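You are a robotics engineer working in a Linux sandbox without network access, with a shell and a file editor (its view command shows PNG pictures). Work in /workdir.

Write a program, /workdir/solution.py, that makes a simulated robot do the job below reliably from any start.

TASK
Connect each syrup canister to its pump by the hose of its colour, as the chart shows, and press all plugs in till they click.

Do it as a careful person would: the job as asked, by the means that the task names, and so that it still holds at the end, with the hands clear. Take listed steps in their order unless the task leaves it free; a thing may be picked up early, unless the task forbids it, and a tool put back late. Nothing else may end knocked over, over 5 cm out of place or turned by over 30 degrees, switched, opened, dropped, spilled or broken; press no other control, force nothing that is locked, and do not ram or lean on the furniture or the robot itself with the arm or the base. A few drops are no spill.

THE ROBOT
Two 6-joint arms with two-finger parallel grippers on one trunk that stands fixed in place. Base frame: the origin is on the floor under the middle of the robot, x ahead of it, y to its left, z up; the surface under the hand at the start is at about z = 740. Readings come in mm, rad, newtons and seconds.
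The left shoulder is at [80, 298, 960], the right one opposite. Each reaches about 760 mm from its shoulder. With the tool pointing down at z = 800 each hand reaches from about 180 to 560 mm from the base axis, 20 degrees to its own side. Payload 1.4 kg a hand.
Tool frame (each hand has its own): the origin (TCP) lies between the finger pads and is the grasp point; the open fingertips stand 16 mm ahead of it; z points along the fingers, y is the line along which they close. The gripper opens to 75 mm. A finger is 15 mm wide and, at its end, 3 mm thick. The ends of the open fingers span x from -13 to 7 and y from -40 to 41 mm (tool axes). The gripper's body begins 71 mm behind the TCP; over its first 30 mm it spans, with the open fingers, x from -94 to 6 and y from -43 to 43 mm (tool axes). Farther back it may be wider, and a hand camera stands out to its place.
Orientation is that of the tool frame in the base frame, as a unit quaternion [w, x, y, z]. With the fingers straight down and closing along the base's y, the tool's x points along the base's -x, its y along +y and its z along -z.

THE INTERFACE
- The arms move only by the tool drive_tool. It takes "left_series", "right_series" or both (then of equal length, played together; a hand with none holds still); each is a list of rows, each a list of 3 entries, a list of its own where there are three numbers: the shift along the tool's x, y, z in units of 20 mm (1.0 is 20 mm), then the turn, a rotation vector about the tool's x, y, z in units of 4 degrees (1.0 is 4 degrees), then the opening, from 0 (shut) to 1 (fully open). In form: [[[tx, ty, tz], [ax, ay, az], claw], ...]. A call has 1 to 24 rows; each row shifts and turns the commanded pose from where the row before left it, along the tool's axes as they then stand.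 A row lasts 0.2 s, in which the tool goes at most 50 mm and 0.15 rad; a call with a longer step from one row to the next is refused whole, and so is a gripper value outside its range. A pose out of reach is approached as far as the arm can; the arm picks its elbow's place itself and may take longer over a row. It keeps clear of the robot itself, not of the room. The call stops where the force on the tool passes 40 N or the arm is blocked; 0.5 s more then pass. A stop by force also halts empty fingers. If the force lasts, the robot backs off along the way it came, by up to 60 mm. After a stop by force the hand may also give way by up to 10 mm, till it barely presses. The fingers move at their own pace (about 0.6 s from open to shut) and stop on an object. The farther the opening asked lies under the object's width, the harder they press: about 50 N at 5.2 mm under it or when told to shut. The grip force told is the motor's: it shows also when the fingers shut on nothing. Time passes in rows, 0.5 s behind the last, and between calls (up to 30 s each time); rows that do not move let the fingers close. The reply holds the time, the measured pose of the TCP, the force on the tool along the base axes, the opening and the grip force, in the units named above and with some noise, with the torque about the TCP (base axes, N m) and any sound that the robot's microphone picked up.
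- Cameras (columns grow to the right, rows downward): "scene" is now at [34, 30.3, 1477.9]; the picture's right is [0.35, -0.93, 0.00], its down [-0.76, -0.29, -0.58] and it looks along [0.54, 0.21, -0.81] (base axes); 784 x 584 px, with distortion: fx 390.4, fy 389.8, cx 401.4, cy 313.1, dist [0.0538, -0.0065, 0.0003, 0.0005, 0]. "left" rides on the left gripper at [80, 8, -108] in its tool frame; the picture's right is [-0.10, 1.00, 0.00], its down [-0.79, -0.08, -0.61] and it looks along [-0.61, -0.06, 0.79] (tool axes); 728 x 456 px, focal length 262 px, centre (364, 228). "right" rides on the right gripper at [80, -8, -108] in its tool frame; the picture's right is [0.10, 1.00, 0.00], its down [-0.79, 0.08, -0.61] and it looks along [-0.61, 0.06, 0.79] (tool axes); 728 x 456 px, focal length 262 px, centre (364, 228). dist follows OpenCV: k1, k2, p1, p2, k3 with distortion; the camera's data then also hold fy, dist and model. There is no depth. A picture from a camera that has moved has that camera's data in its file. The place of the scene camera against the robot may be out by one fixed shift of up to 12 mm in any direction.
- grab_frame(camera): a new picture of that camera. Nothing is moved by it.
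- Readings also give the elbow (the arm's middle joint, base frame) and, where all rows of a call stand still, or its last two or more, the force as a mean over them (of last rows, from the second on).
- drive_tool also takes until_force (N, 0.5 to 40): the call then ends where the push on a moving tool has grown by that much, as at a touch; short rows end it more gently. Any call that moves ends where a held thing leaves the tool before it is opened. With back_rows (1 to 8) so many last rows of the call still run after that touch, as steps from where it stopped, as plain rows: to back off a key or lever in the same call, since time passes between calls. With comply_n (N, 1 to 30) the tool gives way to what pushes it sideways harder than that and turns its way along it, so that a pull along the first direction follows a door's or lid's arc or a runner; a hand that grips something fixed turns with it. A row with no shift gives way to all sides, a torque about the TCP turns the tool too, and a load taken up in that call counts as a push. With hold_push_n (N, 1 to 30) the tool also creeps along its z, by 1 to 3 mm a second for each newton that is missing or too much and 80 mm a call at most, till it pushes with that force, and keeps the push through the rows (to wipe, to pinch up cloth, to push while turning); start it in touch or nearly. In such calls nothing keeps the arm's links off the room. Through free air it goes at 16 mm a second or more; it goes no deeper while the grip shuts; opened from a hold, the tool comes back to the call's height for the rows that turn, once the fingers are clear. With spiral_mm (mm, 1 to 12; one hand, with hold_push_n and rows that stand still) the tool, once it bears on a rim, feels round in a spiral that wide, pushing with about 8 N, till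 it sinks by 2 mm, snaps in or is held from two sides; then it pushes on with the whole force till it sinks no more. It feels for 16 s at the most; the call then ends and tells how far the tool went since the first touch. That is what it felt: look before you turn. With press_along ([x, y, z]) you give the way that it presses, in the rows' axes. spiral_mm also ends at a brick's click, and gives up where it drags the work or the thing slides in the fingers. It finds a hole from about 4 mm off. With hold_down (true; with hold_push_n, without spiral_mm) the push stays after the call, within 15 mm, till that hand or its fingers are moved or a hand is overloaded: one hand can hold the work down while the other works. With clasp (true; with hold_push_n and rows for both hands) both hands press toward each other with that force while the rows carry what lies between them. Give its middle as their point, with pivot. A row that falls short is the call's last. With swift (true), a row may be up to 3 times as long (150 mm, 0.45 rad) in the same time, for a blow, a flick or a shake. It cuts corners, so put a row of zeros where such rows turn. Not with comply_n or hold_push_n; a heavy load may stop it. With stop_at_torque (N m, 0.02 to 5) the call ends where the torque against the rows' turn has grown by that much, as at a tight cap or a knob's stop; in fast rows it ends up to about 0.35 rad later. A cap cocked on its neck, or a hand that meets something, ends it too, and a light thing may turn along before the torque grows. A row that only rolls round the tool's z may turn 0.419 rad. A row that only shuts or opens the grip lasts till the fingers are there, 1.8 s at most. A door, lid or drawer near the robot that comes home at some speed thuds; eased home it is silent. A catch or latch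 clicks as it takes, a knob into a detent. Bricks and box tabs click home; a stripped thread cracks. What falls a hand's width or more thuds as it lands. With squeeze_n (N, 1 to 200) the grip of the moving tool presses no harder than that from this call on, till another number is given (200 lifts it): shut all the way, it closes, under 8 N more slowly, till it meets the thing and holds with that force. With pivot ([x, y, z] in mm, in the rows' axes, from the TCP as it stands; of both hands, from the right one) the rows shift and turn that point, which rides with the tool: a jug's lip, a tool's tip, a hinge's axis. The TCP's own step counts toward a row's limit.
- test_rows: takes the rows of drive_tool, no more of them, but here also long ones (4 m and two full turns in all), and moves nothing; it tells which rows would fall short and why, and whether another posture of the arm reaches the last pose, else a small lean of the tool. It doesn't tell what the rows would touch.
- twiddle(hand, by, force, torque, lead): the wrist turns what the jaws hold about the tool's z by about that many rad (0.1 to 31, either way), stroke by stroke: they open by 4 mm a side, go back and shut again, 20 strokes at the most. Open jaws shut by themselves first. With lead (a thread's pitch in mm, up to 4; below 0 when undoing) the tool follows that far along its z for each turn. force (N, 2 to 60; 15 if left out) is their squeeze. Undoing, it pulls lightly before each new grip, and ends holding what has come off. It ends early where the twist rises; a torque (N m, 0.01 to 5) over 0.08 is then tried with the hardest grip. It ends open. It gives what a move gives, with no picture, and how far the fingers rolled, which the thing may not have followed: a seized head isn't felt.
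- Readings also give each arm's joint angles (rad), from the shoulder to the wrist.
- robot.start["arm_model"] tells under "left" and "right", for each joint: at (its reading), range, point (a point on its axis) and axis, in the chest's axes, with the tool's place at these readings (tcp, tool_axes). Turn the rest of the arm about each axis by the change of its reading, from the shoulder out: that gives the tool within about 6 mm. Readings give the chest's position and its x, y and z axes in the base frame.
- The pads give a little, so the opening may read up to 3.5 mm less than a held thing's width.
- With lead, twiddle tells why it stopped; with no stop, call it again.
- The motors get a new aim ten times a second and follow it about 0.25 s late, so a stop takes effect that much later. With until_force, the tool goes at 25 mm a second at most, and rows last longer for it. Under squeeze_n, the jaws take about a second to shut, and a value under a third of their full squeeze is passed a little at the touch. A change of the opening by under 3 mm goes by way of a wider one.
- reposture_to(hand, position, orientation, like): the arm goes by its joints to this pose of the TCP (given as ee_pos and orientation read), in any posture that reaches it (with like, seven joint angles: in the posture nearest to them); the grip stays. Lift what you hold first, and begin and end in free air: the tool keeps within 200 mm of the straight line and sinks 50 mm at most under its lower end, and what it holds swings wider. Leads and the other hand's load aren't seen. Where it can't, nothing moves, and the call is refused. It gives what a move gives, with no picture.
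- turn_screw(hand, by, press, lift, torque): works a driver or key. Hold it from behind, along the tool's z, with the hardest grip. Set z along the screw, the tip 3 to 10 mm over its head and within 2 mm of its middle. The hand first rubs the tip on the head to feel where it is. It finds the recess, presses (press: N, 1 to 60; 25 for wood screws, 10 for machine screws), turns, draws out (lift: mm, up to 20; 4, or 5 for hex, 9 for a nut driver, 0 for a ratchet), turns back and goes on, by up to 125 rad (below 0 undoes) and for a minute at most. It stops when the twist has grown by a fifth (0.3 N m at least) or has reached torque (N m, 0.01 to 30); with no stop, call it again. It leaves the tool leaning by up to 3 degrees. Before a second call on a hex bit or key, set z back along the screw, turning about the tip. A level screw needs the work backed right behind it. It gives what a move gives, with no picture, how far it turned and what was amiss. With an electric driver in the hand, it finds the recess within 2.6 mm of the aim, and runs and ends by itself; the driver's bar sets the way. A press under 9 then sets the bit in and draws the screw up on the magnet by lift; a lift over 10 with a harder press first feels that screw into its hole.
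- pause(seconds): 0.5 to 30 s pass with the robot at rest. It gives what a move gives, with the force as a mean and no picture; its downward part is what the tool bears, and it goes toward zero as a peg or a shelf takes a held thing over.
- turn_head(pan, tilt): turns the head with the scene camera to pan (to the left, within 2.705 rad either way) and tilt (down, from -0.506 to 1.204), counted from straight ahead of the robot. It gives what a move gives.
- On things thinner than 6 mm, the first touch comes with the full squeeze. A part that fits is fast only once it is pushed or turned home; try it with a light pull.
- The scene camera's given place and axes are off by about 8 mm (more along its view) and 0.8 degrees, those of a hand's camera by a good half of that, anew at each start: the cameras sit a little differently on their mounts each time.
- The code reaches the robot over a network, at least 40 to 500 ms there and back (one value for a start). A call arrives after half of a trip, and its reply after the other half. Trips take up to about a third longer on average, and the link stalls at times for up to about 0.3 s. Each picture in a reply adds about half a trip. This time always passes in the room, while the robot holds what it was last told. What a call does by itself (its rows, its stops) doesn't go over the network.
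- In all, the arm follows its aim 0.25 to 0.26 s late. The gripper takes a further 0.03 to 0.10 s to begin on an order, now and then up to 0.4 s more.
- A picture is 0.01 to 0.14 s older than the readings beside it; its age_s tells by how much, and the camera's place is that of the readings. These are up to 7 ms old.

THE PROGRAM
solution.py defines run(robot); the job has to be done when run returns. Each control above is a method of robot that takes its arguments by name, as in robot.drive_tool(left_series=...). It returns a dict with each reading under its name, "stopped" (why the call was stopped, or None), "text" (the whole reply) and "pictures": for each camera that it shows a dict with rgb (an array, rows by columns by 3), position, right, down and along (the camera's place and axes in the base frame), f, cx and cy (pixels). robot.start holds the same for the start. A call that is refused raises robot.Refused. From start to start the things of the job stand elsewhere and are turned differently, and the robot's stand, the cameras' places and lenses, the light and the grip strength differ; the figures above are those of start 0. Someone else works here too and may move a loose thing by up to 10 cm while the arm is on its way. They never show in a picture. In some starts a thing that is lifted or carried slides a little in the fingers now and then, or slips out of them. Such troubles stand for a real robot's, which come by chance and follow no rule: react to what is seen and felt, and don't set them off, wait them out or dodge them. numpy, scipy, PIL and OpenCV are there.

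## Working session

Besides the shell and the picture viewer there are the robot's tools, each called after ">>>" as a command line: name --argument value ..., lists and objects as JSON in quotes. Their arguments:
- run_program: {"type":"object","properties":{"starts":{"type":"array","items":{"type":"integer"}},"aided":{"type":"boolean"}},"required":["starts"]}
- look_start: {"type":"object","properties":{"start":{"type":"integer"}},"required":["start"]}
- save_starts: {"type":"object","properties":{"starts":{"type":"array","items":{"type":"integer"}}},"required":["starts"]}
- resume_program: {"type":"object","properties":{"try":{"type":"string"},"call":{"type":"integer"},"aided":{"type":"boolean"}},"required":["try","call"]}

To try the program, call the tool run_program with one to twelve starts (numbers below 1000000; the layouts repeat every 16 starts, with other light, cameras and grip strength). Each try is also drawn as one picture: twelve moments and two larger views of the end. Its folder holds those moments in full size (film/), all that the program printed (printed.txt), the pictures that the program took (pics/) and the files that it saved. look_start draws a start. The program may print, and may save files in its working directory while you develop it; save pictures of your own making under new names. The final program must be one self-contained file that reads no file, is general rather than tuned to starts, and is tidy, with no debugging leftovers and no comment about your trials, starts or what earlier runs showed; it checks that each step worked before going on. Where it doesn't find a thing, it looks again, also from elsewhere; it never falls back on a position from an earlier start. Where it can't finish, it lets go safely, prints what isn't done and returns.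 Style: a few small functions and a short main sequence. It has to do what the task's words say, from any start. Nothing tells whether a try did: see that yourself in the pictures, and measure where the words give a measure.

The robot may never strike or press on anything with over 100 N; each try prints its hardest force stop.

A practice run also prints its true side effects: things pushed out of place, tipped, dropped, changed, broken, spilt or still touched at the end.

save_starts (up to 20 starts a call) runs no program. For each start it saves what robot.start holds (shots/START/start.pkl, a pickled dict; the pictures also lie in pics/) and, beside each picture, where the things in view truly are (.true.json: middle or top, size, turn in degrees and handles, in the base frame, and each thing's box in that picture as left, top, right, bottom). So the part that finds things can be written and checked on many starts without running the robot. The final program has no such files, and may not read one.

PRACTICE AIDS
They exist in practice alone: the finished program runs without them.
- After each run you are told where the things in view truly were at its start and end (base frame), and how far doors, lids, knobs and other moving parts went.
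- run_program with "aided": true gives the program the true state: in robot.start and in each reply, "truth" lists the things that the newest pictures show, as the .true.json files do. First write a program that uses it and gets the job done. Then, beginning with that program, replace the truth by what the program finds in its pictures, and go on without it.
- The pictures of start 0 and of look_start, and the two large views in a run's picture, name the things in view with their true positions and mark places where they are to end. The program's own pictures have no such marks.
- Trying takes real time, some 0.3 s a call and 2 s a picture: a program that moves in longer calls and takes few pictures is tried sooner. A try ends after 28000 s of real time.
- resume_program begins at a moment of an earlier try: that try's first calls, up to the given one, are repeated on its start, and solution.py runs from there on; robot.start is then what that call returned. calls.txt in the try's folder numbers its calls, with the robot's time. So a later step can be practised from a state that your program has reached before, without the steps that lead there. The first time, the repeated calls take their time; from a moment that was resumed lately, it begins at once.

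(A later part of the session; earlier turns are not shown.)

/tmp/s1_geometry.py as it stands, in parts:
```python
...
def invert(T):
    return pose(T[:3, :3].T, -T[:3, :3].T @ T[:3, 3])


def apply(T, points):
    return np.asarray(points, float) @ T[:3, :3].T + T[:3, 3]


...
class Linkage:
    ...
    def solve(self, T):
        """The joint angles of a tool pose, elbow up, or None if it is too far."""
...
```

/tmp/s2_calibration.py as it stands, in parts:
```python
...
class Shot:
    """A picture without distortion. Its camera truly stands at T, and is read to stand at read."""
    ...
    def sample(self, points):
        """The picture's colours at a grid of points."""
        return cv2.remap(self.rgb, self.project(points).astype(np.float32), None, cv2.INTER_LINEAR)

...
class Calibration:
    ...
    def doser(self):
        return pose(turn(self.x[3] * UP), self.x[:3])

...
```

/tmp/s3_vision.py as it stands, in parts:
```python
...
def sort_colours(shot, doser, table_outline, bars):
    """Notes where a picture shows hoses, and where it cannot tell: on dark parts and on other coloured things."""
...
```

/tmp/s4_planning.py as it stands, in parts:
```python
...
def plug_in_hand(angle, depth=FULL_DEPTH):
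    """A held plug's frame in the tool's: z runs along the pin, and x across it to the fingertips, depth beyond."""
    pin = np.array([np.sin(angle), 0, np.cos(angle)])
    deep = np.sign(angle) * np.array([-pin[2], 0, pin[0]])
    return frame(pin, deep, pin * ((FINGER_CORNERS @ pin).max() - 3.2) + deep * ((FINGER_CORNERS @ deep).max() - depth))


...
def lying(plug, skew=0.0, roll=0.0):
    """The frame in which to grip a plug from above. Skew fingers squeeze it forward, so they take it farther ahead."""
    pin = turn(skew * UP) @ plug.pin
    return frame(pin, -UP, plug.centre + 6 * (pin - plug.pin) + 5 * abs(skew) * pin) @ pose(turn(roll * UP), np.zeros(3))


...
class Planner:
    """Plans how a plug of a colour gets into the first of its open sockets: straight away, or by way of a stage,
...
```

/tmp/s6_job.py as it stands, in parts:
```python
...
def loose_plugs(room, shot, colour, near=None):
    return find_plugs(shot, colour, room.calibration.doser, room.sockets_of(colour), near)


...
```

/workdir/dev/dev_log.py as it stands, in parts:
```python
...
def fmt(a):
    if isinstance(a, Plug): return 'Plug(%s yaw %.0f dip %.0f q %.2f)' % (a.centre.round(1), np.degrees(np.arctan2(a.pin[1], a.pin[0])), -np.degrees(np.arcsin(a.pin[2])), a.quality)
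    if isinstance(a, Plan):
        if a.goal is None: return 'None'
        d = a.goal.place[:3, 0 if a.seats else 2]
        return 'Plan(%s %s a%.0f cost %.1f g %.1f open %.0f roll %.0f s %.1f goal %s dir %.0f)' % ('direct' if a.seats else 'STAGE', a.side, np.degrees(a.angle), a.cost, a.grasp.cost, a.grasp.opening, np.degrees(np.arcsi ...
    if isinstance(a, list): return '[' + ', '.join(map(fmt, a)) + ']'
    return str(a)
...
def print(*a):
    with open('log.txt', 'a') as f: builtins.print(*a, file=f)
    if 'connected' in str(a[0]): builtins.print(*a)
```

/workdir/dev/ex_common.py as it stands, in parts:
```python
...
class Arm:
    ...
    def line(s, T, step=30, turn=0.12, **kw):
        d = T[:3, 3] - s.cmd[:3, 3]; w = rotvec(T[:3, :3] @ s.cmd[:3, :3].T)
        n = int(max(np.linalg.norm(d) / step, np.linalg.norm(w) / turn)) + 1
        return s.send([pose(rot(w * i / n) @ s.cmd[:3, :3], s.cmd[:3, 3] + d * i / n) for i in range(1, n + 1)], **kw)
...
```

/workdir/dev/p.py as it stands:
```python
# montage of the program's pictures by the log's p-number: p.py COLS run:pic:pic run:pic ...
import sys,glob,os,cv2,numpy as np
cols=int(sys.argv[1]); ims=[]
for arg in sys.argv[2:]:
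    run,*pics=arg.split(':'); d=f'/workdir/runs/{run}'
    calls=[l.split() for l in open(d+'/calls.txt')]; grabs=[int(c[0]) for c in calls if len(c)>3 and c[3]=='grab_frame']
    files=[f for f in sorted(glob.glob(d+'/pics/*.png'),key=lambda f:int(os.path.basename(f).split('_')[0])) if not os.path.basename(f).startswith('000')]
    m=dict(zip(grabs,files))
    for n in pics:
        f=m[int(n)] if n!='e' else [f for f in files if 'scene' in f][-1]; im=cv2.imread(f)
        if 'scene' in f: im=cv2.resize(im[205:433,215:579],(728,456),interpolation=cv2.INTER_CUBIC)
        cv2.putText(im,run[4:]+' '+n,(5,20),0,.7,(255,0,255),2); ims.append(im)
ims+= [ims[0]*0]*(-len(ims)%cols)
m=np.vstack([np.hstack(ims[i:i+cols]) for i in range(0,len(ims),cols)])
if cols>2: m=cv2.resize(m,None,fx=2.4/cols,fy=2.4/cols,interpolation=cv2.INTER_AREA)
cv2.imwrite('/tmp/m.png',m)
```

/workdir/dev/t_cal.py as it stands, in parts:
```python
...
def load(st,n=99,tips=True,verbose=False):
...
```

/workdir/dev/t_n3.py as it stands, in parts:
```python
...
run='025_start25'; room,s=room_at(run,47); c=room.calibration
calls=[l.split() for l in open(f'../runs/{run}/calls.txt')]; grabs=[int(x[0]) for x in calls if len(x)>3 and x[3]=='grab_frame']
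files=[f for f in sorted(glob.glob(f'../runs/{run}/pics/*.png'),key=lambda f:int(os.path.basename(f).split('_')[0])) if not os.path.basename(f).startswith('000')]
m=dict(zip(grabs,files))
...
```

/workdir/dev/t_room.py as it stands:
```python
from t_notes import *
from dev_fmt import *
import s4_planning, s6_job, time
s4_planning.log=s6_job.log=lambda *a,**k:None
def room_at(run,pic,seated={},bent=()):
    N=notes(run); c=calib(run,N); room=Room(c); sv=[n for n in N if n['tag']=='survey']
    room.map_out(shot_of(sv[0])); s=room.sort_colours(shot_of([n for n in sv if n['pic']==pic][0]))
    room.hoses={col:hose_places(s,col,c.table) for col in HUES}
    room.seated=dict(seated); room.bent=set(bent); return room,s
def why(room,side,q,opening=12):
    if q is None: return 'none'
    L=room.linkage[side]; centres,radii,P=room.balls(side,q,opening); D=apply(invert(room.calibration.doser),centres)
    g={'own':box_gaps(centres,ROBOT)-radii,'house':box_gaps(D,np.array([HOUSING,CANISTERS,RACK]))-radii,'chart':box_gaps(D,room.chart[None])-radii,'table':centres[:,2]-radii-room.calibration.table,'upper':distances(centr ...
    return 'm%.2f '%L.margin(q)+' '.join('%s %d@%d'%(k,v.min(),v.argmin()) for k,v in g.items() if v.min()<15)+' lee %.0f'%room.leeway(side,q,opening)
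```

```bash
cd /workdir; cat dev/s3_vision.py
```

```text
from s2_calibration import *

# ---------------------------------------------------------------- hoses and plugs in pictures

# Each colour's range of hue in degrees, and the saturation at which a pixel is half covered by it.
HUES = {"red": (345, 374, 0.42), "orange": (14, 36, 0.47), "yellow": (36, 62, 0.45),
        "green": (85, 165, 0.24), "blue": (198, 242, 0.24), "purple": (250, 325, 0.22)}

# Boxes in the doser's frame, as their lowest and highest corners.
HOUSING = np.array([[-51, -172, -60], [36, 172, 0]])
CANISTERS = np.array([[64, -166, -60], [117, 166, 64]])
RACK = np.array([[36, -195, -60], [135, 195, -45]])

Plug = namedtuple("Plug", "centre pin quality")


def sight_hits(shot, pixels, doser, box):
    """The depth at which each line of sight enters a box of the doser, or infinity."""
    origin, rays = apply(invert(doser), shot.T[:3, 3]), shot.rays(pixels) @ doser[:3, :3] + 1e-9
    ends = (box[:, None] - origin) / rays
    entry = np.maximum(ends.min(0).max(1), 0)
    return np.where(entry < ends.max(0).min(1), entry, np.inf)


def colour_cover(rgb):
    """For each colour, how much of each pixel it covers."""
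    hue, saturation, value = cv2.split(cv2.cvtColor(rgb.astype(np.float32), cv2.COLOR_RGB2HSV))
    vivid = np.clip((saturation * value - 12) / 10, 0, 1)
    return {colour: np.clip((saturation - half) / 0.25 + 0.5, 0, 1) * vivid * ((hue - low) % 360 < high - low)
            for colour, (low, high, half) in HUES.items()}


def sort_colours(shot, doser, table_outline, bars):
    """Notes where a picture shows hoses, and where it cannot tell: on dark parts and on other coloured things."""
    shot.colours, shot.unclear = colour_cover(shot.rgb), shot.rgb.max(2) < 75
    for colour, cover in shot.colours.items():
        rows, columns = np.nonzero(cover)
        pixels = np.c_[columns, rows]
        spots = shot.on_plane(pixels, doser[2, 3] - DOSER_HEIGHT)
        other = (room_on_table(table_outline, spots) < -60) | (sight_hits(shot, pixels, doser, bars) < np.inf)
        for box in (CANISTERS, HOUSING - [[0, 0, 0], [0, 0, 1]])[:2 if colour == "blue" else 1]:
            other |= sight_hits(shot, pixels, doser, box + [[-2], [2]]) < np.inf
        shot.unclear[rows, columns] |= other | (cover[rows, columns] > 0.3)
        cover[rows[other], columns[other]] = 0


def find_table(shot, doser):
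    """The table top's edges, as rows (a, b, c) with a x + b y + c the distance inward."""
    x, y = np.mgrid[0:1000:5, -1200:1200:5]
    top = shot.sample(np.stack([x, y, np.full(x.shape, doser[2, 3] - DOSER_HEIGHT)], -1)) + 1.0
    ahead = (abs(x - doser[0, 3] + 100) < 30) & (abs(y - doser[1, 3]) < 150)
    ratio = top / np.median(top[ahead], axis=0)
    alike = (ratio.min(2) > 0.55) & (np.ptp(ratio, axis=2) < 0.09)
    _, labels = cv2.connectedComponents(cv2.morphologyEx(alike.astype(np.uint8), cv2.MORPH_OPEN, np.ones((3, 3))))
    parts = [k for k in np.unique(labels[(abs(x - doser[0, 3] + 20) < 90) & (abs(y - doser[1, 3]) < 400)]) if k]
    surface = np.isin(labels, parts)
    corners = cv2.convexHull(np.c_[x[surface], y[surface]].astype(np.int32))
    corners = cv2.approxPolyDP(corners, 8, True)[:, 0].astype(float)
    inward = np.array([unit(d) for d in np.roll(corners, -1, 0) - corners]) @ [[0, 1], [-1, 0]]
    return np.c_[inward, -(inward * corners).sum(1)]


def room_on_table(outline, points):
    return (np.asarray(points)[..., :2] @ outline[:, :2].T + outline[:, 2]).min(-1)


RING = np.array([[np.cos(a), np.sin(a)] for a in np.arange(24) * np.pi / 12])
PLUG_SHAPES = [[(GRIP_FRONT, GRIP_RADIUS), (GRIP_BACK, GRIP_RADIUS), (PLUG_BACK, 3.0)],
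               [(PLUG_BACK, HOSE_RADIUS), (PLUG_BACK - 6, HOSE_RADIUS)],
               [(GRIP_FRONT, PIN_RADIUS), (PIN_TIP, PIN_RADIUS)]]


def beyond_outline(shot, centre, pin, pixels):
    """How many pixels each pixel lies outside the coloured part of a plug and the start of its hose."""
    sight = centre + GRIP_FRONT * pin - shot.T[:3, 3]
    across = unit(np.cross(pin, sight))
    ring = RING @ [across, np.cross(pin, across)]
    side = unit(np.diff(shot.project([centre, centre + across]), axis=0)[0])
    normals = RING @ [side, [-side[1], side[0]]]
    reach = normals @ pixels.T
    grip, hose, steel = ((reach - (normals @ shot.project(np.vstack([centre + s * pin + r * ring for s, r in shape])).T)
                          .max(1, keepdims=True)).max(0) for shape in PLUG_SHAPES)
    return np.maximum(np.minimum(grip, hose), -steel if sight @ pin < 0 else -np.inf)


def pin_direction(yaw, dip):
    return heading(yaw) * np.cos(dip) - UP * np.sin(dip)


def resting_height(dip):
    """How high a plug's middle is when it touches the table with its pin dipped so far."""
    return max(s * np.sin(dip) + r * abs(np.cos(dip))
               for s, r in ((PIN_TIP, PIN_RADIUS), (GRIP_FRONT, 6.5), (GRIP_BACK, 6.5)))


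class Patch:
    """The pixels of a picture round a plug."""

    def __init__(self, shot, colour, centre):
        self.shot, self.scale = shot, shot.f / max((centre - shot.T[:3, 3]) @ shot.T[:3, 2], 40)
        size = 36 * self.scale * np.linalg.norm(shot.rays(shot.project(centre)))
        self.step = int(size / 28) + 1
        offsets = np.arange(-int(size), int(size) + 1, self.step)
        grid = np.stack(np.meshgrid(offsets, offsets), -1).reshape(-1, 2)
        pixels = (shot.project(centre).astype(int) + grid)[np.hypot(*grid.T) < size]
        pixels = pixels[shot.inside(pixels, 1)]
        at = pixels[:, 1], pixels[:, 0]
        own, unclear, rgb = shot.colours[colour][at], shot.unclear[at], shot.rgb[at].astype(float)
        core, ground = own > 0.7 * own.max(initial=0.1), (own == 0) & ~unclear
        telling = (own > 0.1) | ~unclear
        if core.sum() > 3 and ground.sum() > 3:
            parts = np.linalg.lstsq(np.c_[np.median(rgb[core], 0), np.median(rgb[ground], 0)], rgb.T, rcond=None)[0]
            own = np.clip((parts[0] / np.maximum(parts.sum(0), 0.1) - 0.5) * 1.5 + 0.5, 0, 1)
        self.pixels, self.cover = pixels[telling], own[telling]

    def outside(self, centre, pin, slip=(0, 0, 0)):
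        return beyond_outline(self.shot, centre, pin, self.pixels + np.array(slip[:2]) * self.scale) - slip[2] * self.scale

    def misfit(self, *plug):
        return 0.5 - 0.5 * np.tanh(self.outside(*plug) / (0.7 + 0.3 * self.step)) - self.cover

    def quality(self, *plug):
        """1 where the colour fills the plug's outline and nothing near it, 0 or less where they differ."""
        outside = self.outside(*plug)
        area = 380 * (self.scale / self.step) ** 2
        wrong = (self.misfit(*plug)[outside < 6 * self.scale] ** 2).sum()
        return (self.cover[outside < 0].sum() - wrong) / max((outside < 0).sum(), 0.6 * area)


def fit_plug(shots, colour, guess, table):
    """The plug's pose that best explains its outline in the pictures, resting on the table if they allow that."""
    patches = [Patch(s, colour, guess.centre) for s in shots]
    slips = np.array([[4, 4, 0.8] if s.camera == "scene" and len(shots) > 1 else [0.4, 0.4, 0.4] for s in shots])

    def residuals(x):
        pin, own = pin_direction(*x[3:5]), x[5:].reshape(-1, 3)
        lift = (x[2] - table - resting_height(x[4])) / 0.5
        rest = lift if len(shots) == 1 else np.sign(lift) * np.sqrt(8 * np.log1p(lift ** 2 / 8))
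        lean = np.sign(x[4]) * np.sqrt(2 * np.log1p((x[4] / 0.08) ** 2))
        return np.concatenate([p.misfit(x[:3], pin, s) for p, s in zip(patches, own)] + [(own / slips).ravel(), [rest, lean]])

    x = np.r_[guess.centre, np.arctan2(guess.pin[1], guess.pin[0]), -np.arcsin(guess.pin[2]), np.zeros(slips.size)]
    x = least_squares(residuals, x, x_scale=np.r_[1, 1, 1, 0.08, 0.08, slips.ravel()], max_nfev=25, ftol=1e-4).x
    pin = pin_direction(*x[3:5])
    return Plug(x[:3], pin, np.mean([p.quality(x[:3], pin, s) for p, s in zip(patches, x[5:].reshape(-1, 3))]))


def parallax(plug, eye, other_eye):
    """The sine of the angle round a plug's axis between two lines of sight."""
    return np.linalg.norm(np.cross(*(unit(np.cross(plug.pin, e - plug.centre)) for e in (eye, other_eye))))


def triangulate(shots, plugs):
    """The plug that looks in each of two pictures as the plug found there does."""
    eyes = [shot.T[:3, 3] for shot in shots]
    sights = [unit(plug.centre - eye) for plug, eye in zip(plugs, eyes)]
    across = [np.eye(3) - np.outer(sight, sight) for sight in sights]
    centre = np.linalg.solve(sum(across) + 0.01 * np.eye(3), sum(A @ eye for A, eye in zip(across, eyes)) + 0.01 * plugs[1].centre)
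    pin = np.cross(*(unit(np.cross(sight, plug.pin)) for sight, plug in zip(sights, plugs)))
    return Plug(centre, unit(pin * np.sign(pin @ across[1] @ plugs[1].pin) + 0.05 * plugs[1].pin), 0)


def thick_spots(shot, colour, doser):
    """The pixels at which a hose of this colour is as thick as a plug, each with the height of what lies behind it."""
    mask = cv2.resize(shot.colours[colour], None, fx=2, fy=2) > 0.45
    radius = cv2.distanceTransform(mask.astype(np.uint8), cv2.DIST_L2, 5) / 2
    rows, columns = np.nonzero((radius > 1) & (radius >= cv2.dilate(radius, np.ones((5, 5)))))
    pixels = np.c_[columns, rows] / 2 - 0.25
    depths = np.minimum(shot.depth_at(pixels, doser[2, 3] - DOSER_HEIGHT + 7),
                        sight_hits(shot, pixels, doser, HOUSING + [[0, 0, 0], [0, 0, 7]]))
    grounds, size = shot.T[2, 3] + depths * shot.rays(pixels)[:, 2] - 7, radius[rows, columns] * depths / shot.f
    found = []
    for i in np.argsort(abs(size - 7)):
        if 4.0 < size[i] < 12 and all(np.linalg.norm(pixels[i] - p) > 2.5 * radius[rows[i], columns[i]] for p, _ in found):
            found.append((pixels[i], grounds[i]))
    return found


def guess_plug(shot, colour, pixel, table):
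    """The best fit in one picture of a plug that shows at this pixel."""
    patch, guesses = Patch(shot, colour, shot.on_plane(pixel, table + 10)), []
    for dip in (0, 0.8):
        middle = shot.on_plane(pixel, table + resting_height(dip) + 3.5 * np.sin(dip))
        pins = [pin_direction(yaw, dip) for yaw in np.arange(16) * np.pi / 8]
        costs = [(patch.misfit(middle + 3.5 * pin, pin) ** 2).sum() for pin in pins]
        pin = pins[np.argmin(costs)]
        guesses.append((min(costs) * (1 + dip / 4), Plug(middle + 3.5 * pin, pin, 0)))
    plug = fit_plug([shot], colour, min(guesses, key=lambda g: g[0])[1], table)
    other = fit_plug([shot], colour, flipped(plug, table), table)
    return max(plug, other, key=lambda p: p.quality)


def flipped(plug, table):
    pin = unit(plug.pin * [-1, -1, 0])
    return Plug(np.r_[(plug.centre - 5 * plug.pin + 5 * pin)[:2], table + 6.5], pin, 0)


def find_plugs(shot, colour, doser, sockets, near=None):
    """The plugs of a colour in a picture, best first, but for those that stand in these sockets."""
    spots = thick_spots(shot, colour, doser)
    for number in sockets:
        standing = apply(doser, MARKS[number] + np.outer(np.linspace(3, 30, 10), UP))
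        reach = 9 * shot.f / np.linalg.norm(standing[0] - shot.T[:3, 3])
        spots = [s for s in spots if distances(shot.project(standing), s[0][None]).min() > reach]
    if near is not None:
        spots.sort(key=lambda s: np.linalg.norm(shot.on_plane(s[0], s[1] + 7) - near))
    plugs = []
    for plug in sorted((guess_plug(shot, colour, *spot) for spot in spots[:5]), key=lambda p: -p.quality):
        if plug.quality > 0.45 and all(np.linalg.norm(plug.centre - p.centre) > 20 for p in plugs):
            plugs.append(plug)
    return plugs


def protrusion(shot, colour, place):
    """How much farther along its pin a held plug sticks out than it would at a place: its colour ends there."""
    pin, eye, along = place[:3, 2], shot.T[:3, 3] - place[:3, 3], np.arange(-8, 12, 0.25)
    line = place[:3, 3] + GRIP_RADIUS * unit(eye - pin * (eye @ pin)) + np.outer(GRIP_FRONT + along, pin)
    score = np.cumsum(colour_cover(shot.sample(line[None]))[colour][0] - 0.5)
    return along[score.argmax()] if 0 < score.max() > score[-1] else 0.0


def pieces(shot, colour):
    """A mask for each piece of a hose in a scene picture; the blurred edges of other hoses make only scraps."""
    _, labels, stats, _ = cv2.connectedComponentsWithStats((shot.colours[colour] > 0.35).astype(np.uint8))
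    return [(labels == k).astype(np.uint8) for k in np.nonzero(stats[:, 4] > 35)[0][1:]]


def hose_places(shot, colour, table):
    """Where a hose would lie on the table, by a scene picture."""
    return shot.on_plane(np.argwhere(sum(pieces(shot, colour)) * shot.colours[colour] > 0.5)[:, ::-1], table + 3)


def lies_under(shot, colour):
    """Whether another hose crosses over this one, and so parts its colour in the picture."""
    disc = cv2.getStructuringElement(cv2.MORPH_ELLIPSE, (13, 13))
    near = sum(cv2.dilate(piece, disc) for piece in pieces(shot, colour))
    return any(((near > 1) & (cover > 0.5)).any() for other, cover in shot.colours.items() if other != colour)


def stands_in(shot, colour, socket, spots):
    """Whether a plug may stand in a socket: it does not if the dark hole shows with none of its colour over it."""
    cover = colour_cover(shot.sample(socket + np.outer(np.linspace(4, 20, 9), UP)[None]))[colour]
    return cover.mean() > 0.4 or np.linalg.norm(spots - shot.project(socket), axis=1).min() > 1.5


# ---------------------------------------------------------------- the chart

CHART_LEAN, BAR_HEIGHTS = np.radians(29), 135.5 - 26.6 * np.arange(6)
LID_NAMES, PUMP_DIGITS = MARKS[6:12] - [14.7, 0, 0], MARKS[:6] - [31, 0, 0]
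FLAT = np.array([[0, -1, 0], [-1, 0, 0], [0, 0, -1]])  # the axes of print on the doser's top: along, down and into it


def find_bars(shot, sheet):
    """For each colour, how well a bar of it shows on a sheet, and the pixel at its middle."""
    x, y = np.meshgrid(np.arange(-270, 271, 1.5), np.arange(-170, 171, 1.5))
    points, bars = apply(sheet, np.stack([x, y, 0 * x], -1)), {}
    for colour, cover in colour_cover(shot.sample(points)).items():
        cover = cv2.GaussianBlur(cover.astype(np.float32), (0, 0), 6, sigmaY=1)
        fill = 2 * cv2.blur(cover, (97, 15)) - 2.2 * cv2.blur(cover, (113, 29))
        bars[colour] = fill.max(), shot.project(points.reshape(-1, 3)[fill.argmax()])
    return bars


def chart_rows(shot, doser):
    """The frame of each colour's row on the chart, from the top: amid its bar, with x along it and y down the sheet."""
    sheets = [doser @ pose(turn(yaw * UP) @ turn([0, CHART_LEAN - np.pi / 2, 0]) @ FLAT, [283, 0, BAR_HEIGHTS.mean()])
              for yaw in np.radians(np.arange(-20, 21))]
    sheet, bars = max(((s, find_bars(shot, s)) for s in sheets), key=lambda o: sum(fill for fill, _ in o[1].values()))
    if min(fill for fill, _ in bars.values()) < 0.3:
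        raise Trouble("the chart's coloured bars are not all seen")
    order = sorted(bars, key=lambda colour: -unit(shot.rays(bars[colour][1]))[2])
    return {c: pose(sheet[:3, :3], shot.on_plane(bars[c][1], doser[2, 3] + z)) for c, z in zip(order, BAR_HEIGHTS)}


def chart_box(rows, doser, low, high, margin):
    """The box in the doser's frame round a rectangle of the sheet, which is counted from the lowest bar."""
    corners = apply(invert(doser) @ list(rows.values())[-1], [[x, y, 0] for x in (low[0], high[0]) for y in (low[1], high[1])])
    return np.array([corners.min(0) - margin, corners.max(0) + margin])


def lettering(shot, T, size, scale=(1, 1)):
    """The dark print round the origin of a frame, in a picture of that size whose pixels are scale mm wide and high."""
    x, y = np.meshgrid(*((np.arange(n) - n / 2) * step for n, step in zip(size, scale)))
    grey = cv2.GaussianBlur(shot.sample(apply(T, np.stack([x, y, 0 * x], -1))).mean(2).astype(np.float32), (0, 0), 0.8)
    ink = 1 - grey / np.maximum(cv2.morphologyEx(grey, cv2.MORPH_CLOSE, np.ones((15, 15))), 1)
    return np.maximum(ink - np.percentile(ink, 15, axis=1, keepdims=True) - 0.02, 0).astype(np.float32)


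def likeness(a, b):
    """How well two letterings agree, in outline and in their strokes, where they agree best."""
    def strokes(ink):
        ink = np.pad(ink, ((6, 6), (20, 20)))
        return ink - 0.8 * cv2.GaussianBlur(ink, (0, 0), 4)

    wide = np.pad(strokes(a), ((6, 6), (50, 50)))
    others = [strokes(cv2.resize(b, None, fx=stretch, fy=1)) for stretch in (0.96, 0.98, 1, 1.02, 1.04)]
    return max(cv2.matchTemplate(wide, other, cv2.TM_CCORR).max() / (np.linalg.norm(wide) * np.linalg.norm(other) + 1e-9) for other in others)


def pair_up(scores):
    """The column that goes with each row, and by how much every other pairing falls behind."""
    def best(barred=None):
        table = scores.copy()
        if barred:
            table[barred] = -1e3
        pairs = linear_sum_assignment(table, maximize=True)
        return table[pairs].sum(), pairs[1]

    total, columns = best()
    return columns, total - max(best(pair)[0] for pair in enumerate(columns))


def compare_digits(shot, rows, doser):
    """How like each row's pump number is to the number before each pump socket."""
    printed = [lettering(shot, doser @ pose(FLAT, p), (40, 28), (0.9, 0.9)) for p in PUMP_DIGITS]
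    listed = [lettering(shot, T @ pose(np.eye(3), [116, 0, 0]), (44, 28)) for T in rows.values()]
    return np.array([[likeness(a, b) for b in printed] for a in listed])


def compare_names(shot, rows, doser, close_up, lids):
    """How like each row's syrup is to the name on each of these lids."""
    printed = [lettering(close_up, doser @ pose(FLAT, p), (150, 26), (0.233, 0.34)) for p in LID_NAMES[lids]]
    listed = [lettering(shot, T @ pose(np.eye(3), [-162, 0, 0]), (152, 26)) for T in rows.values()]
    return np.array([[likeness(a, b) for b in printed] for a in listed])
```

```bash
cd /workdir; python3 dev/p.py 2 025_start25:47:76:190:e; ls runs/025_start25 | head; ls runs/ | tail -40
```

```text
calls.txt
film
film.png
log.txt
notes.pkl
pics
printed.txt
solution.py
013_start4
014_start10
014_start12
014_start3
014_start5
014_start7
014_start8
015_start0
015_start1
015_start2
016_start11
016_start13
016_start14
016_start4
016_start6
016_start9
017_start6
018_start13
019_start0
019_start1
019_start13
019_start15
019_start2
019_start6
020_start0
021_start0
022_start0
023_start0
024_start18
024_start19
024_start21
024_start23
024_start24
024_start26
025_start21
025_start25
025_start37
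026_start9
027_start9
028_start21
```

View /tmp/m.png

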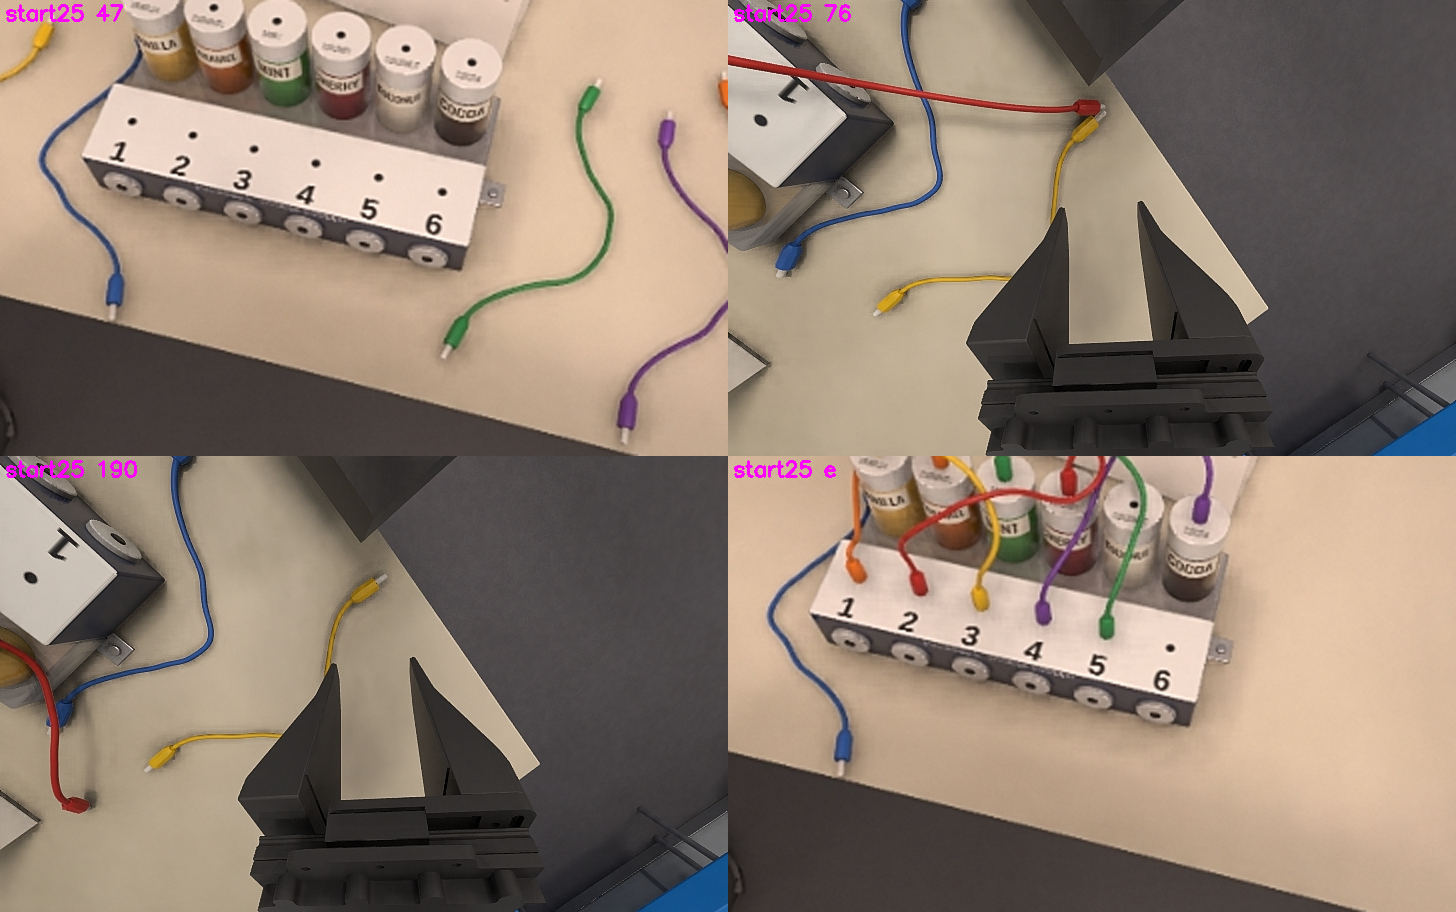

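```bash
cd /workdir/dev; cat > t_n4.py <<'E'
from t_room import *
run='025_start25'; room,s=room_at(run,47); c=room.calibration
calls=[l.split() for l in open(f'../runs/{run}/calls.txt')]; grabs=[int(x[0]) for x in calls if len(x)>3 and x[3]=='grab_frame']
files=[f for f in sorted(glob.glob(f'../runs/{run}/pics/*.png'),key=lambda f:int(os.path.basename(f).split('_')[0])) if not os.path.basename(f).startswith('000')]
m=dict(zip(grabs,files))
f=m[76]; j=json.load(open(f[:-4]+'.json')); j=j.get('camera',j) if isinstance(j.get('camera'),dict) else j
j['rgb']=cv2.imread(f)[...,::-1]; sh=Shot('left',j); c.place(sh); room.sort_colours(sh); pl=Planner(room,'blue',[5,10])
print('doser',c.doser.round(3),c.table)
for plug in loose_plugs(room,sh,'blue'):
    print(fmt(plug), apply(invert(c.doser),plug.centre).round(), (c.doser[:3,:3].T@plug.pin).round(2))
    for a in (90,75,105,60,120,-90,-75,-105,-60,-120,44):
        for roll in (0,13,-13,25,-25):
            place=lying(plug,0,np.radians(roll)); q=room.linkage['left'].solve(place@invert(plug_in_hand(np.radians(a),4.5)))
            print(a,roll,why(room,'left',q,22))
# rectified top view of the rack end
x,y=np.meshgrid(np.arange(-80,200,0.25),np.arange(260,100,-0.25))
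for z in (-60,-45):
    im=sh.sample(apply(c.doser,np.stack([x,y,0*x+z],-1))).astype(np.uint8).copy()
    for v in range(-80,200,20): cv2.line(im,((v+80)*4,0),((v+80)*4,12),(255,0,255),1); cv2.putText(im,str(v),((v+80)*4,24),0,.4,(255,0,255))
    for v in range(100,260,20): cv2.line(im,(0,(260-v)*4),(1120,(260-v)*4),(255,0,255),1); cv2.putText(im,str(v),(0,(260-v)*4),0,.4,(255,0,255))
    cv2.imwrite(f'/tmp/r{-z}.png',im[...,::-1])
E
python3 t_n4.py
```

```text
doser [[  1.     0.     0.   345.87]
 [ -0.     1.     0.   168.9 ]
 [  0.     0.     1.   798.18]
 [  0.     0.     0.     1.  ]] 738.1833093388689
Plug([473.  359.4 745.1] yaw 14 dip -1 q 0.92) [127. 191. -53.] [0.97 0.24 0.02]
90 0 m-0.97 house -26@26 chart -37@29 table 2@3 lee -inf
90 13 m-0.86 house -37@26 chart -43@29 table 0@2 lee -inf
90 -13 m-1.08 house -9@2 chart -30@29 table 0@3 lee -inf
90 25 m-0.74 house -45@26 chart -49@29 table -3@2 lee -inf
90 -25 m-0.98 house -7@2 chart -25@29 table -3@3 lee -inf
75 0 m-0.96 house -27@22 chart -3@29 table 2@3 lee -inf
75 13 m-0.90 house -31@26 chart -10@29 table 0@2 lee -inf
75 -13 m-1.01 house -9@2 chart 4@29 table 0@3 lee -inf
75 25 m-0.84 house -37@26 chart -17@29 table -2@2 lee -inf
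75 -25 m-1.05 house -6@2 chart 10@29 table -2@3 lee -inf
105 0 m-0.99 house -19@16 chart -66@29 table 2@1 lee -inf
105 13 m-0.83 house -31@14 chart -71@29 table 0@0 lee -inf
105 -13 m-1.02 house -6@2 chart -52@29 table 0@1 lee -inf
105 25 m-0.68 house -40@24 chart -77@31 table -2@0 lee -inf
105 -25 m-0.87 house -5@0 chart -33@29 table -2@1 lee -inf
60 0 m-0.96 house -28@20 table 2@3 lee -inf
60 13 m-0.97 house -35@18 table 0@2 lee -inf
60 -13 m-0.93 house -24@20 table 0@3 lee -inf
60 25 m-0.98 house -38@18 table -2@2 lee -inf
60 -25 m-0.91 house -22@20 table -2@3 lee -inf
120 0 m-1.00 house -13@16 chart -95@31 table 3@1 lee -inf
120 13 m-0.81 house -15@16 chart -116@31 table 0@0 lee -inf
120 -13 m-0.97 house -4@0 chart -55@32 table 0@1 lee -inf
120 25 m-0.64 house -14@17 chart -125@31 table -2@0 lee -inf
120 -25 m-0.79 house -4@0 chart -40@29 table -2@1 lee -inf
-90 0 m0.74 house -6@1 chart -82@30 table 2@0 lee 205
-90 13 m0.68 house -20@28 chart -93@31 table 0@1 lee 211
-90 -13 m0.76 house -9@1 chart -55@31 table 0@0 lee 198
-90 25 m0.59 house -28@28 chart -105@31 table -3@1 lee 217
-90 -25 m0.74 house -7@1 chart -25@21 table -3@0 lee 192
-75 0 m1.19 house -22@23 chart -32@30 table 2@0 lee 179
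-75 13 m1.14 house -19@26 chart -44@30 table 0@1 lee 184
-75 -13 m1.22 house -9@1 chart -21@30 table 0@0 lee 173
-75 25 m1.05 house -17@26 chart -54@30 table -2@1 lee 188
-75 -25 m1.09 house -6@1 chart -7@30 table -2@0 lee 168
-105 0 m0.22 house -9@1 chart -88@30 table 2@2 lee 238
-105 13 m0.14 house -11@28 chart -128@30 table 0@3 lee 245
-105 -13 m0.23 house -6@1 chart -59@32 table 0@2 lee 231
-105 25 m-0.03 house -15@29 chart -155@31 table -2@3 lee -inf
-105 -25 m0.19 house -5@3 chart -49@21 table -2@2 lee 223
-60 0 m0.90 house -30@23 table 2@0 lee 158
-60 13 m0.95 house -40@23 chart 8@30 table 0@1 lee 164
-60 -13 m0.89 house -14@29 table 0@0 lee 151
-60 25 m1.00 house -38@26 chart -1@30 table -2@1 lee 166
-60 -25 m0.89 house -8@29 table -2@0 lee 149
-120 0 none
-120 13 none
-120 -13 none
-120 25 none
-120 -25 none
44 0 m-0.97 house -36@26 table -1@21 lee -inf
44 13 m-1.07 house -38@26 table -6@20 lee -inf
44 -13 m-0.87 house -38@24 table -6@21 lee -inf
44 25 m-0.99 house -42@26 table -11@20 lee -inf
44 -25 m-0.76 house -43@24 table -11@21 lee -inf
Plug([211.3 285.1 744.7] yaw -155 dip 0 q 0.53) [-135.  116.  -54.] [-0.9  -0.43 -0.  ]
90 0 m0.37 own -5@29 house 10@15 table 2@0 lee -6
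90 13 m0.30 own -14@29 table 0@0 lee -9
90 -13 m0.49 own -8@29 house 4@17 table 0@1 lee -9
90 25 m0.29 own -24@29 table -3@0 lee -18
90 -25 m0.62 own -17@29 house -5@17 table -3@1 lee -17
75 0 m0.61 own 13@29 house -7@17 table 2@2 lee 13
75 13 m0.57 own 9@29 house -4@17 table 0@2 lee 9
75 -13 m0.70 own 13@29 house -14@17 table 0@3 lee 16
75 25 m0.56 own 0@29 house -3@17 table -2@2 lee -1
75 -25 m0.78 own 14@29 house -22@17 table -2@3 lee 18
105 0 m0.14 own -29@29 table 2@0 lee -29
105 13 m0.05 own -31@29 table 0@0 lee -31
105 -13 m0.29 own -31@29 table 0@1 lee -31
105 25 m0.02 own -38@29 table -2@0 lee -38
105 -25 m0.45 own -38@29 house 13@17 table -2@1 lee -38
60 0 m0.76 house -29@17 table 2@2 lee 38
60 13 m0.80 house -26@17 table 0@2 lee 26
60 -13 m0.68 house -32@17 table 0@3 lee 46
60 25 m0.80 own 10@29 house -22@17 table -2@2 lee 11
60 -25 m0.58 house -44@31 table -2@3 lee 52
120 0 m-0.06 own -42@29 table 2@0 lee -inf
120 13 m-0.20 own -55@32 table 0@0 upper -2@27 lee -inf
120 -13 m0.12 own -40@29 table 0@1 lee -36
120 25 m-0.26 own -68@32 table -2@0 upper -1@27 lee -inf
120 -25 m0.31 own -41@28 table -2@1 lee -34
-90 0 m-0.38 own -37@17 table 1@3 lee -inf
-90 13 m-0.68 own -32@21 table 0@3 upper 8@27 lee -inf
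-90 -13 m-0.16 own -29@17 table 0@2 lee -inf
-90 25 m-1.05 own -42@25 table -3@3 upper 8@27 lee -inf
-90 -25 m-0.01 own -23@21 table -3@2 lee -inf
-75 0 m-0.59 own -16@17 table 2@1 lee -inf
-75 13 m-0.89 own -25@17 table 0@1 lee -inf
-75 -13 m-0.35 own -7@17 table 0@0 lee -inf
-75 25 m-0.96 own -32@17 table -2@1 lee -inf
-75 -25 m-0.17 own -2@21 house 11@29 table -2@0 lee -inf
-105 0 m-0.08 own -42@24 table 2@2 upper 6@27 lee -inf
-105 13 m-0.32 own -68@32 table 0@3 upper -10@27 lee -inf
-105 -13 m0.09 own -37@25 table 0@2 lee -39
-105 25 none
-105 -25 m0.19 own -42@26 table -2@2 lee -39
-60 0 m-0.74 own 6@17 house -9@29 table 2@1 lee -inf
-60 13 m-1.02 own -3@17 house -3@29 table 0@1 lee -inf
-60 -13 m-0.49 house -11@29 table 0@0 lee -inf
-60 25 m-0.87 own -15@25 house 5@29 table -2@1 lee -inf
-60 -25 m-0.29 house -15@29 table -2@0 lee -inf
-120 0 m-0.12 own -53@26 table 2@2 lee -inf
-120 13 m-1.09 own -71@32 table 0@3 upper -74@30 lee -inf
-120 -13 m0.07 own -56@26 table 0@2 lee -54
-120 25 m-1.93 own -80@32 table -2@3 upper -51@31 lee -inf
-120 -25 m0.25 own -62@26 table -2@2 lee -60
44 0 m0.49 house -35@25 table 0@8 lee 55
44 13 m0.51 house -38@25 table -3@20 lee 51
44 -13 m0.43 house -37@30 table -3@21 lee 53
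44 25 m0.50 house -33@25 table -8@20 lee 36
44 -25 m0.36 house -55@31 table -8@21 lee 52
```

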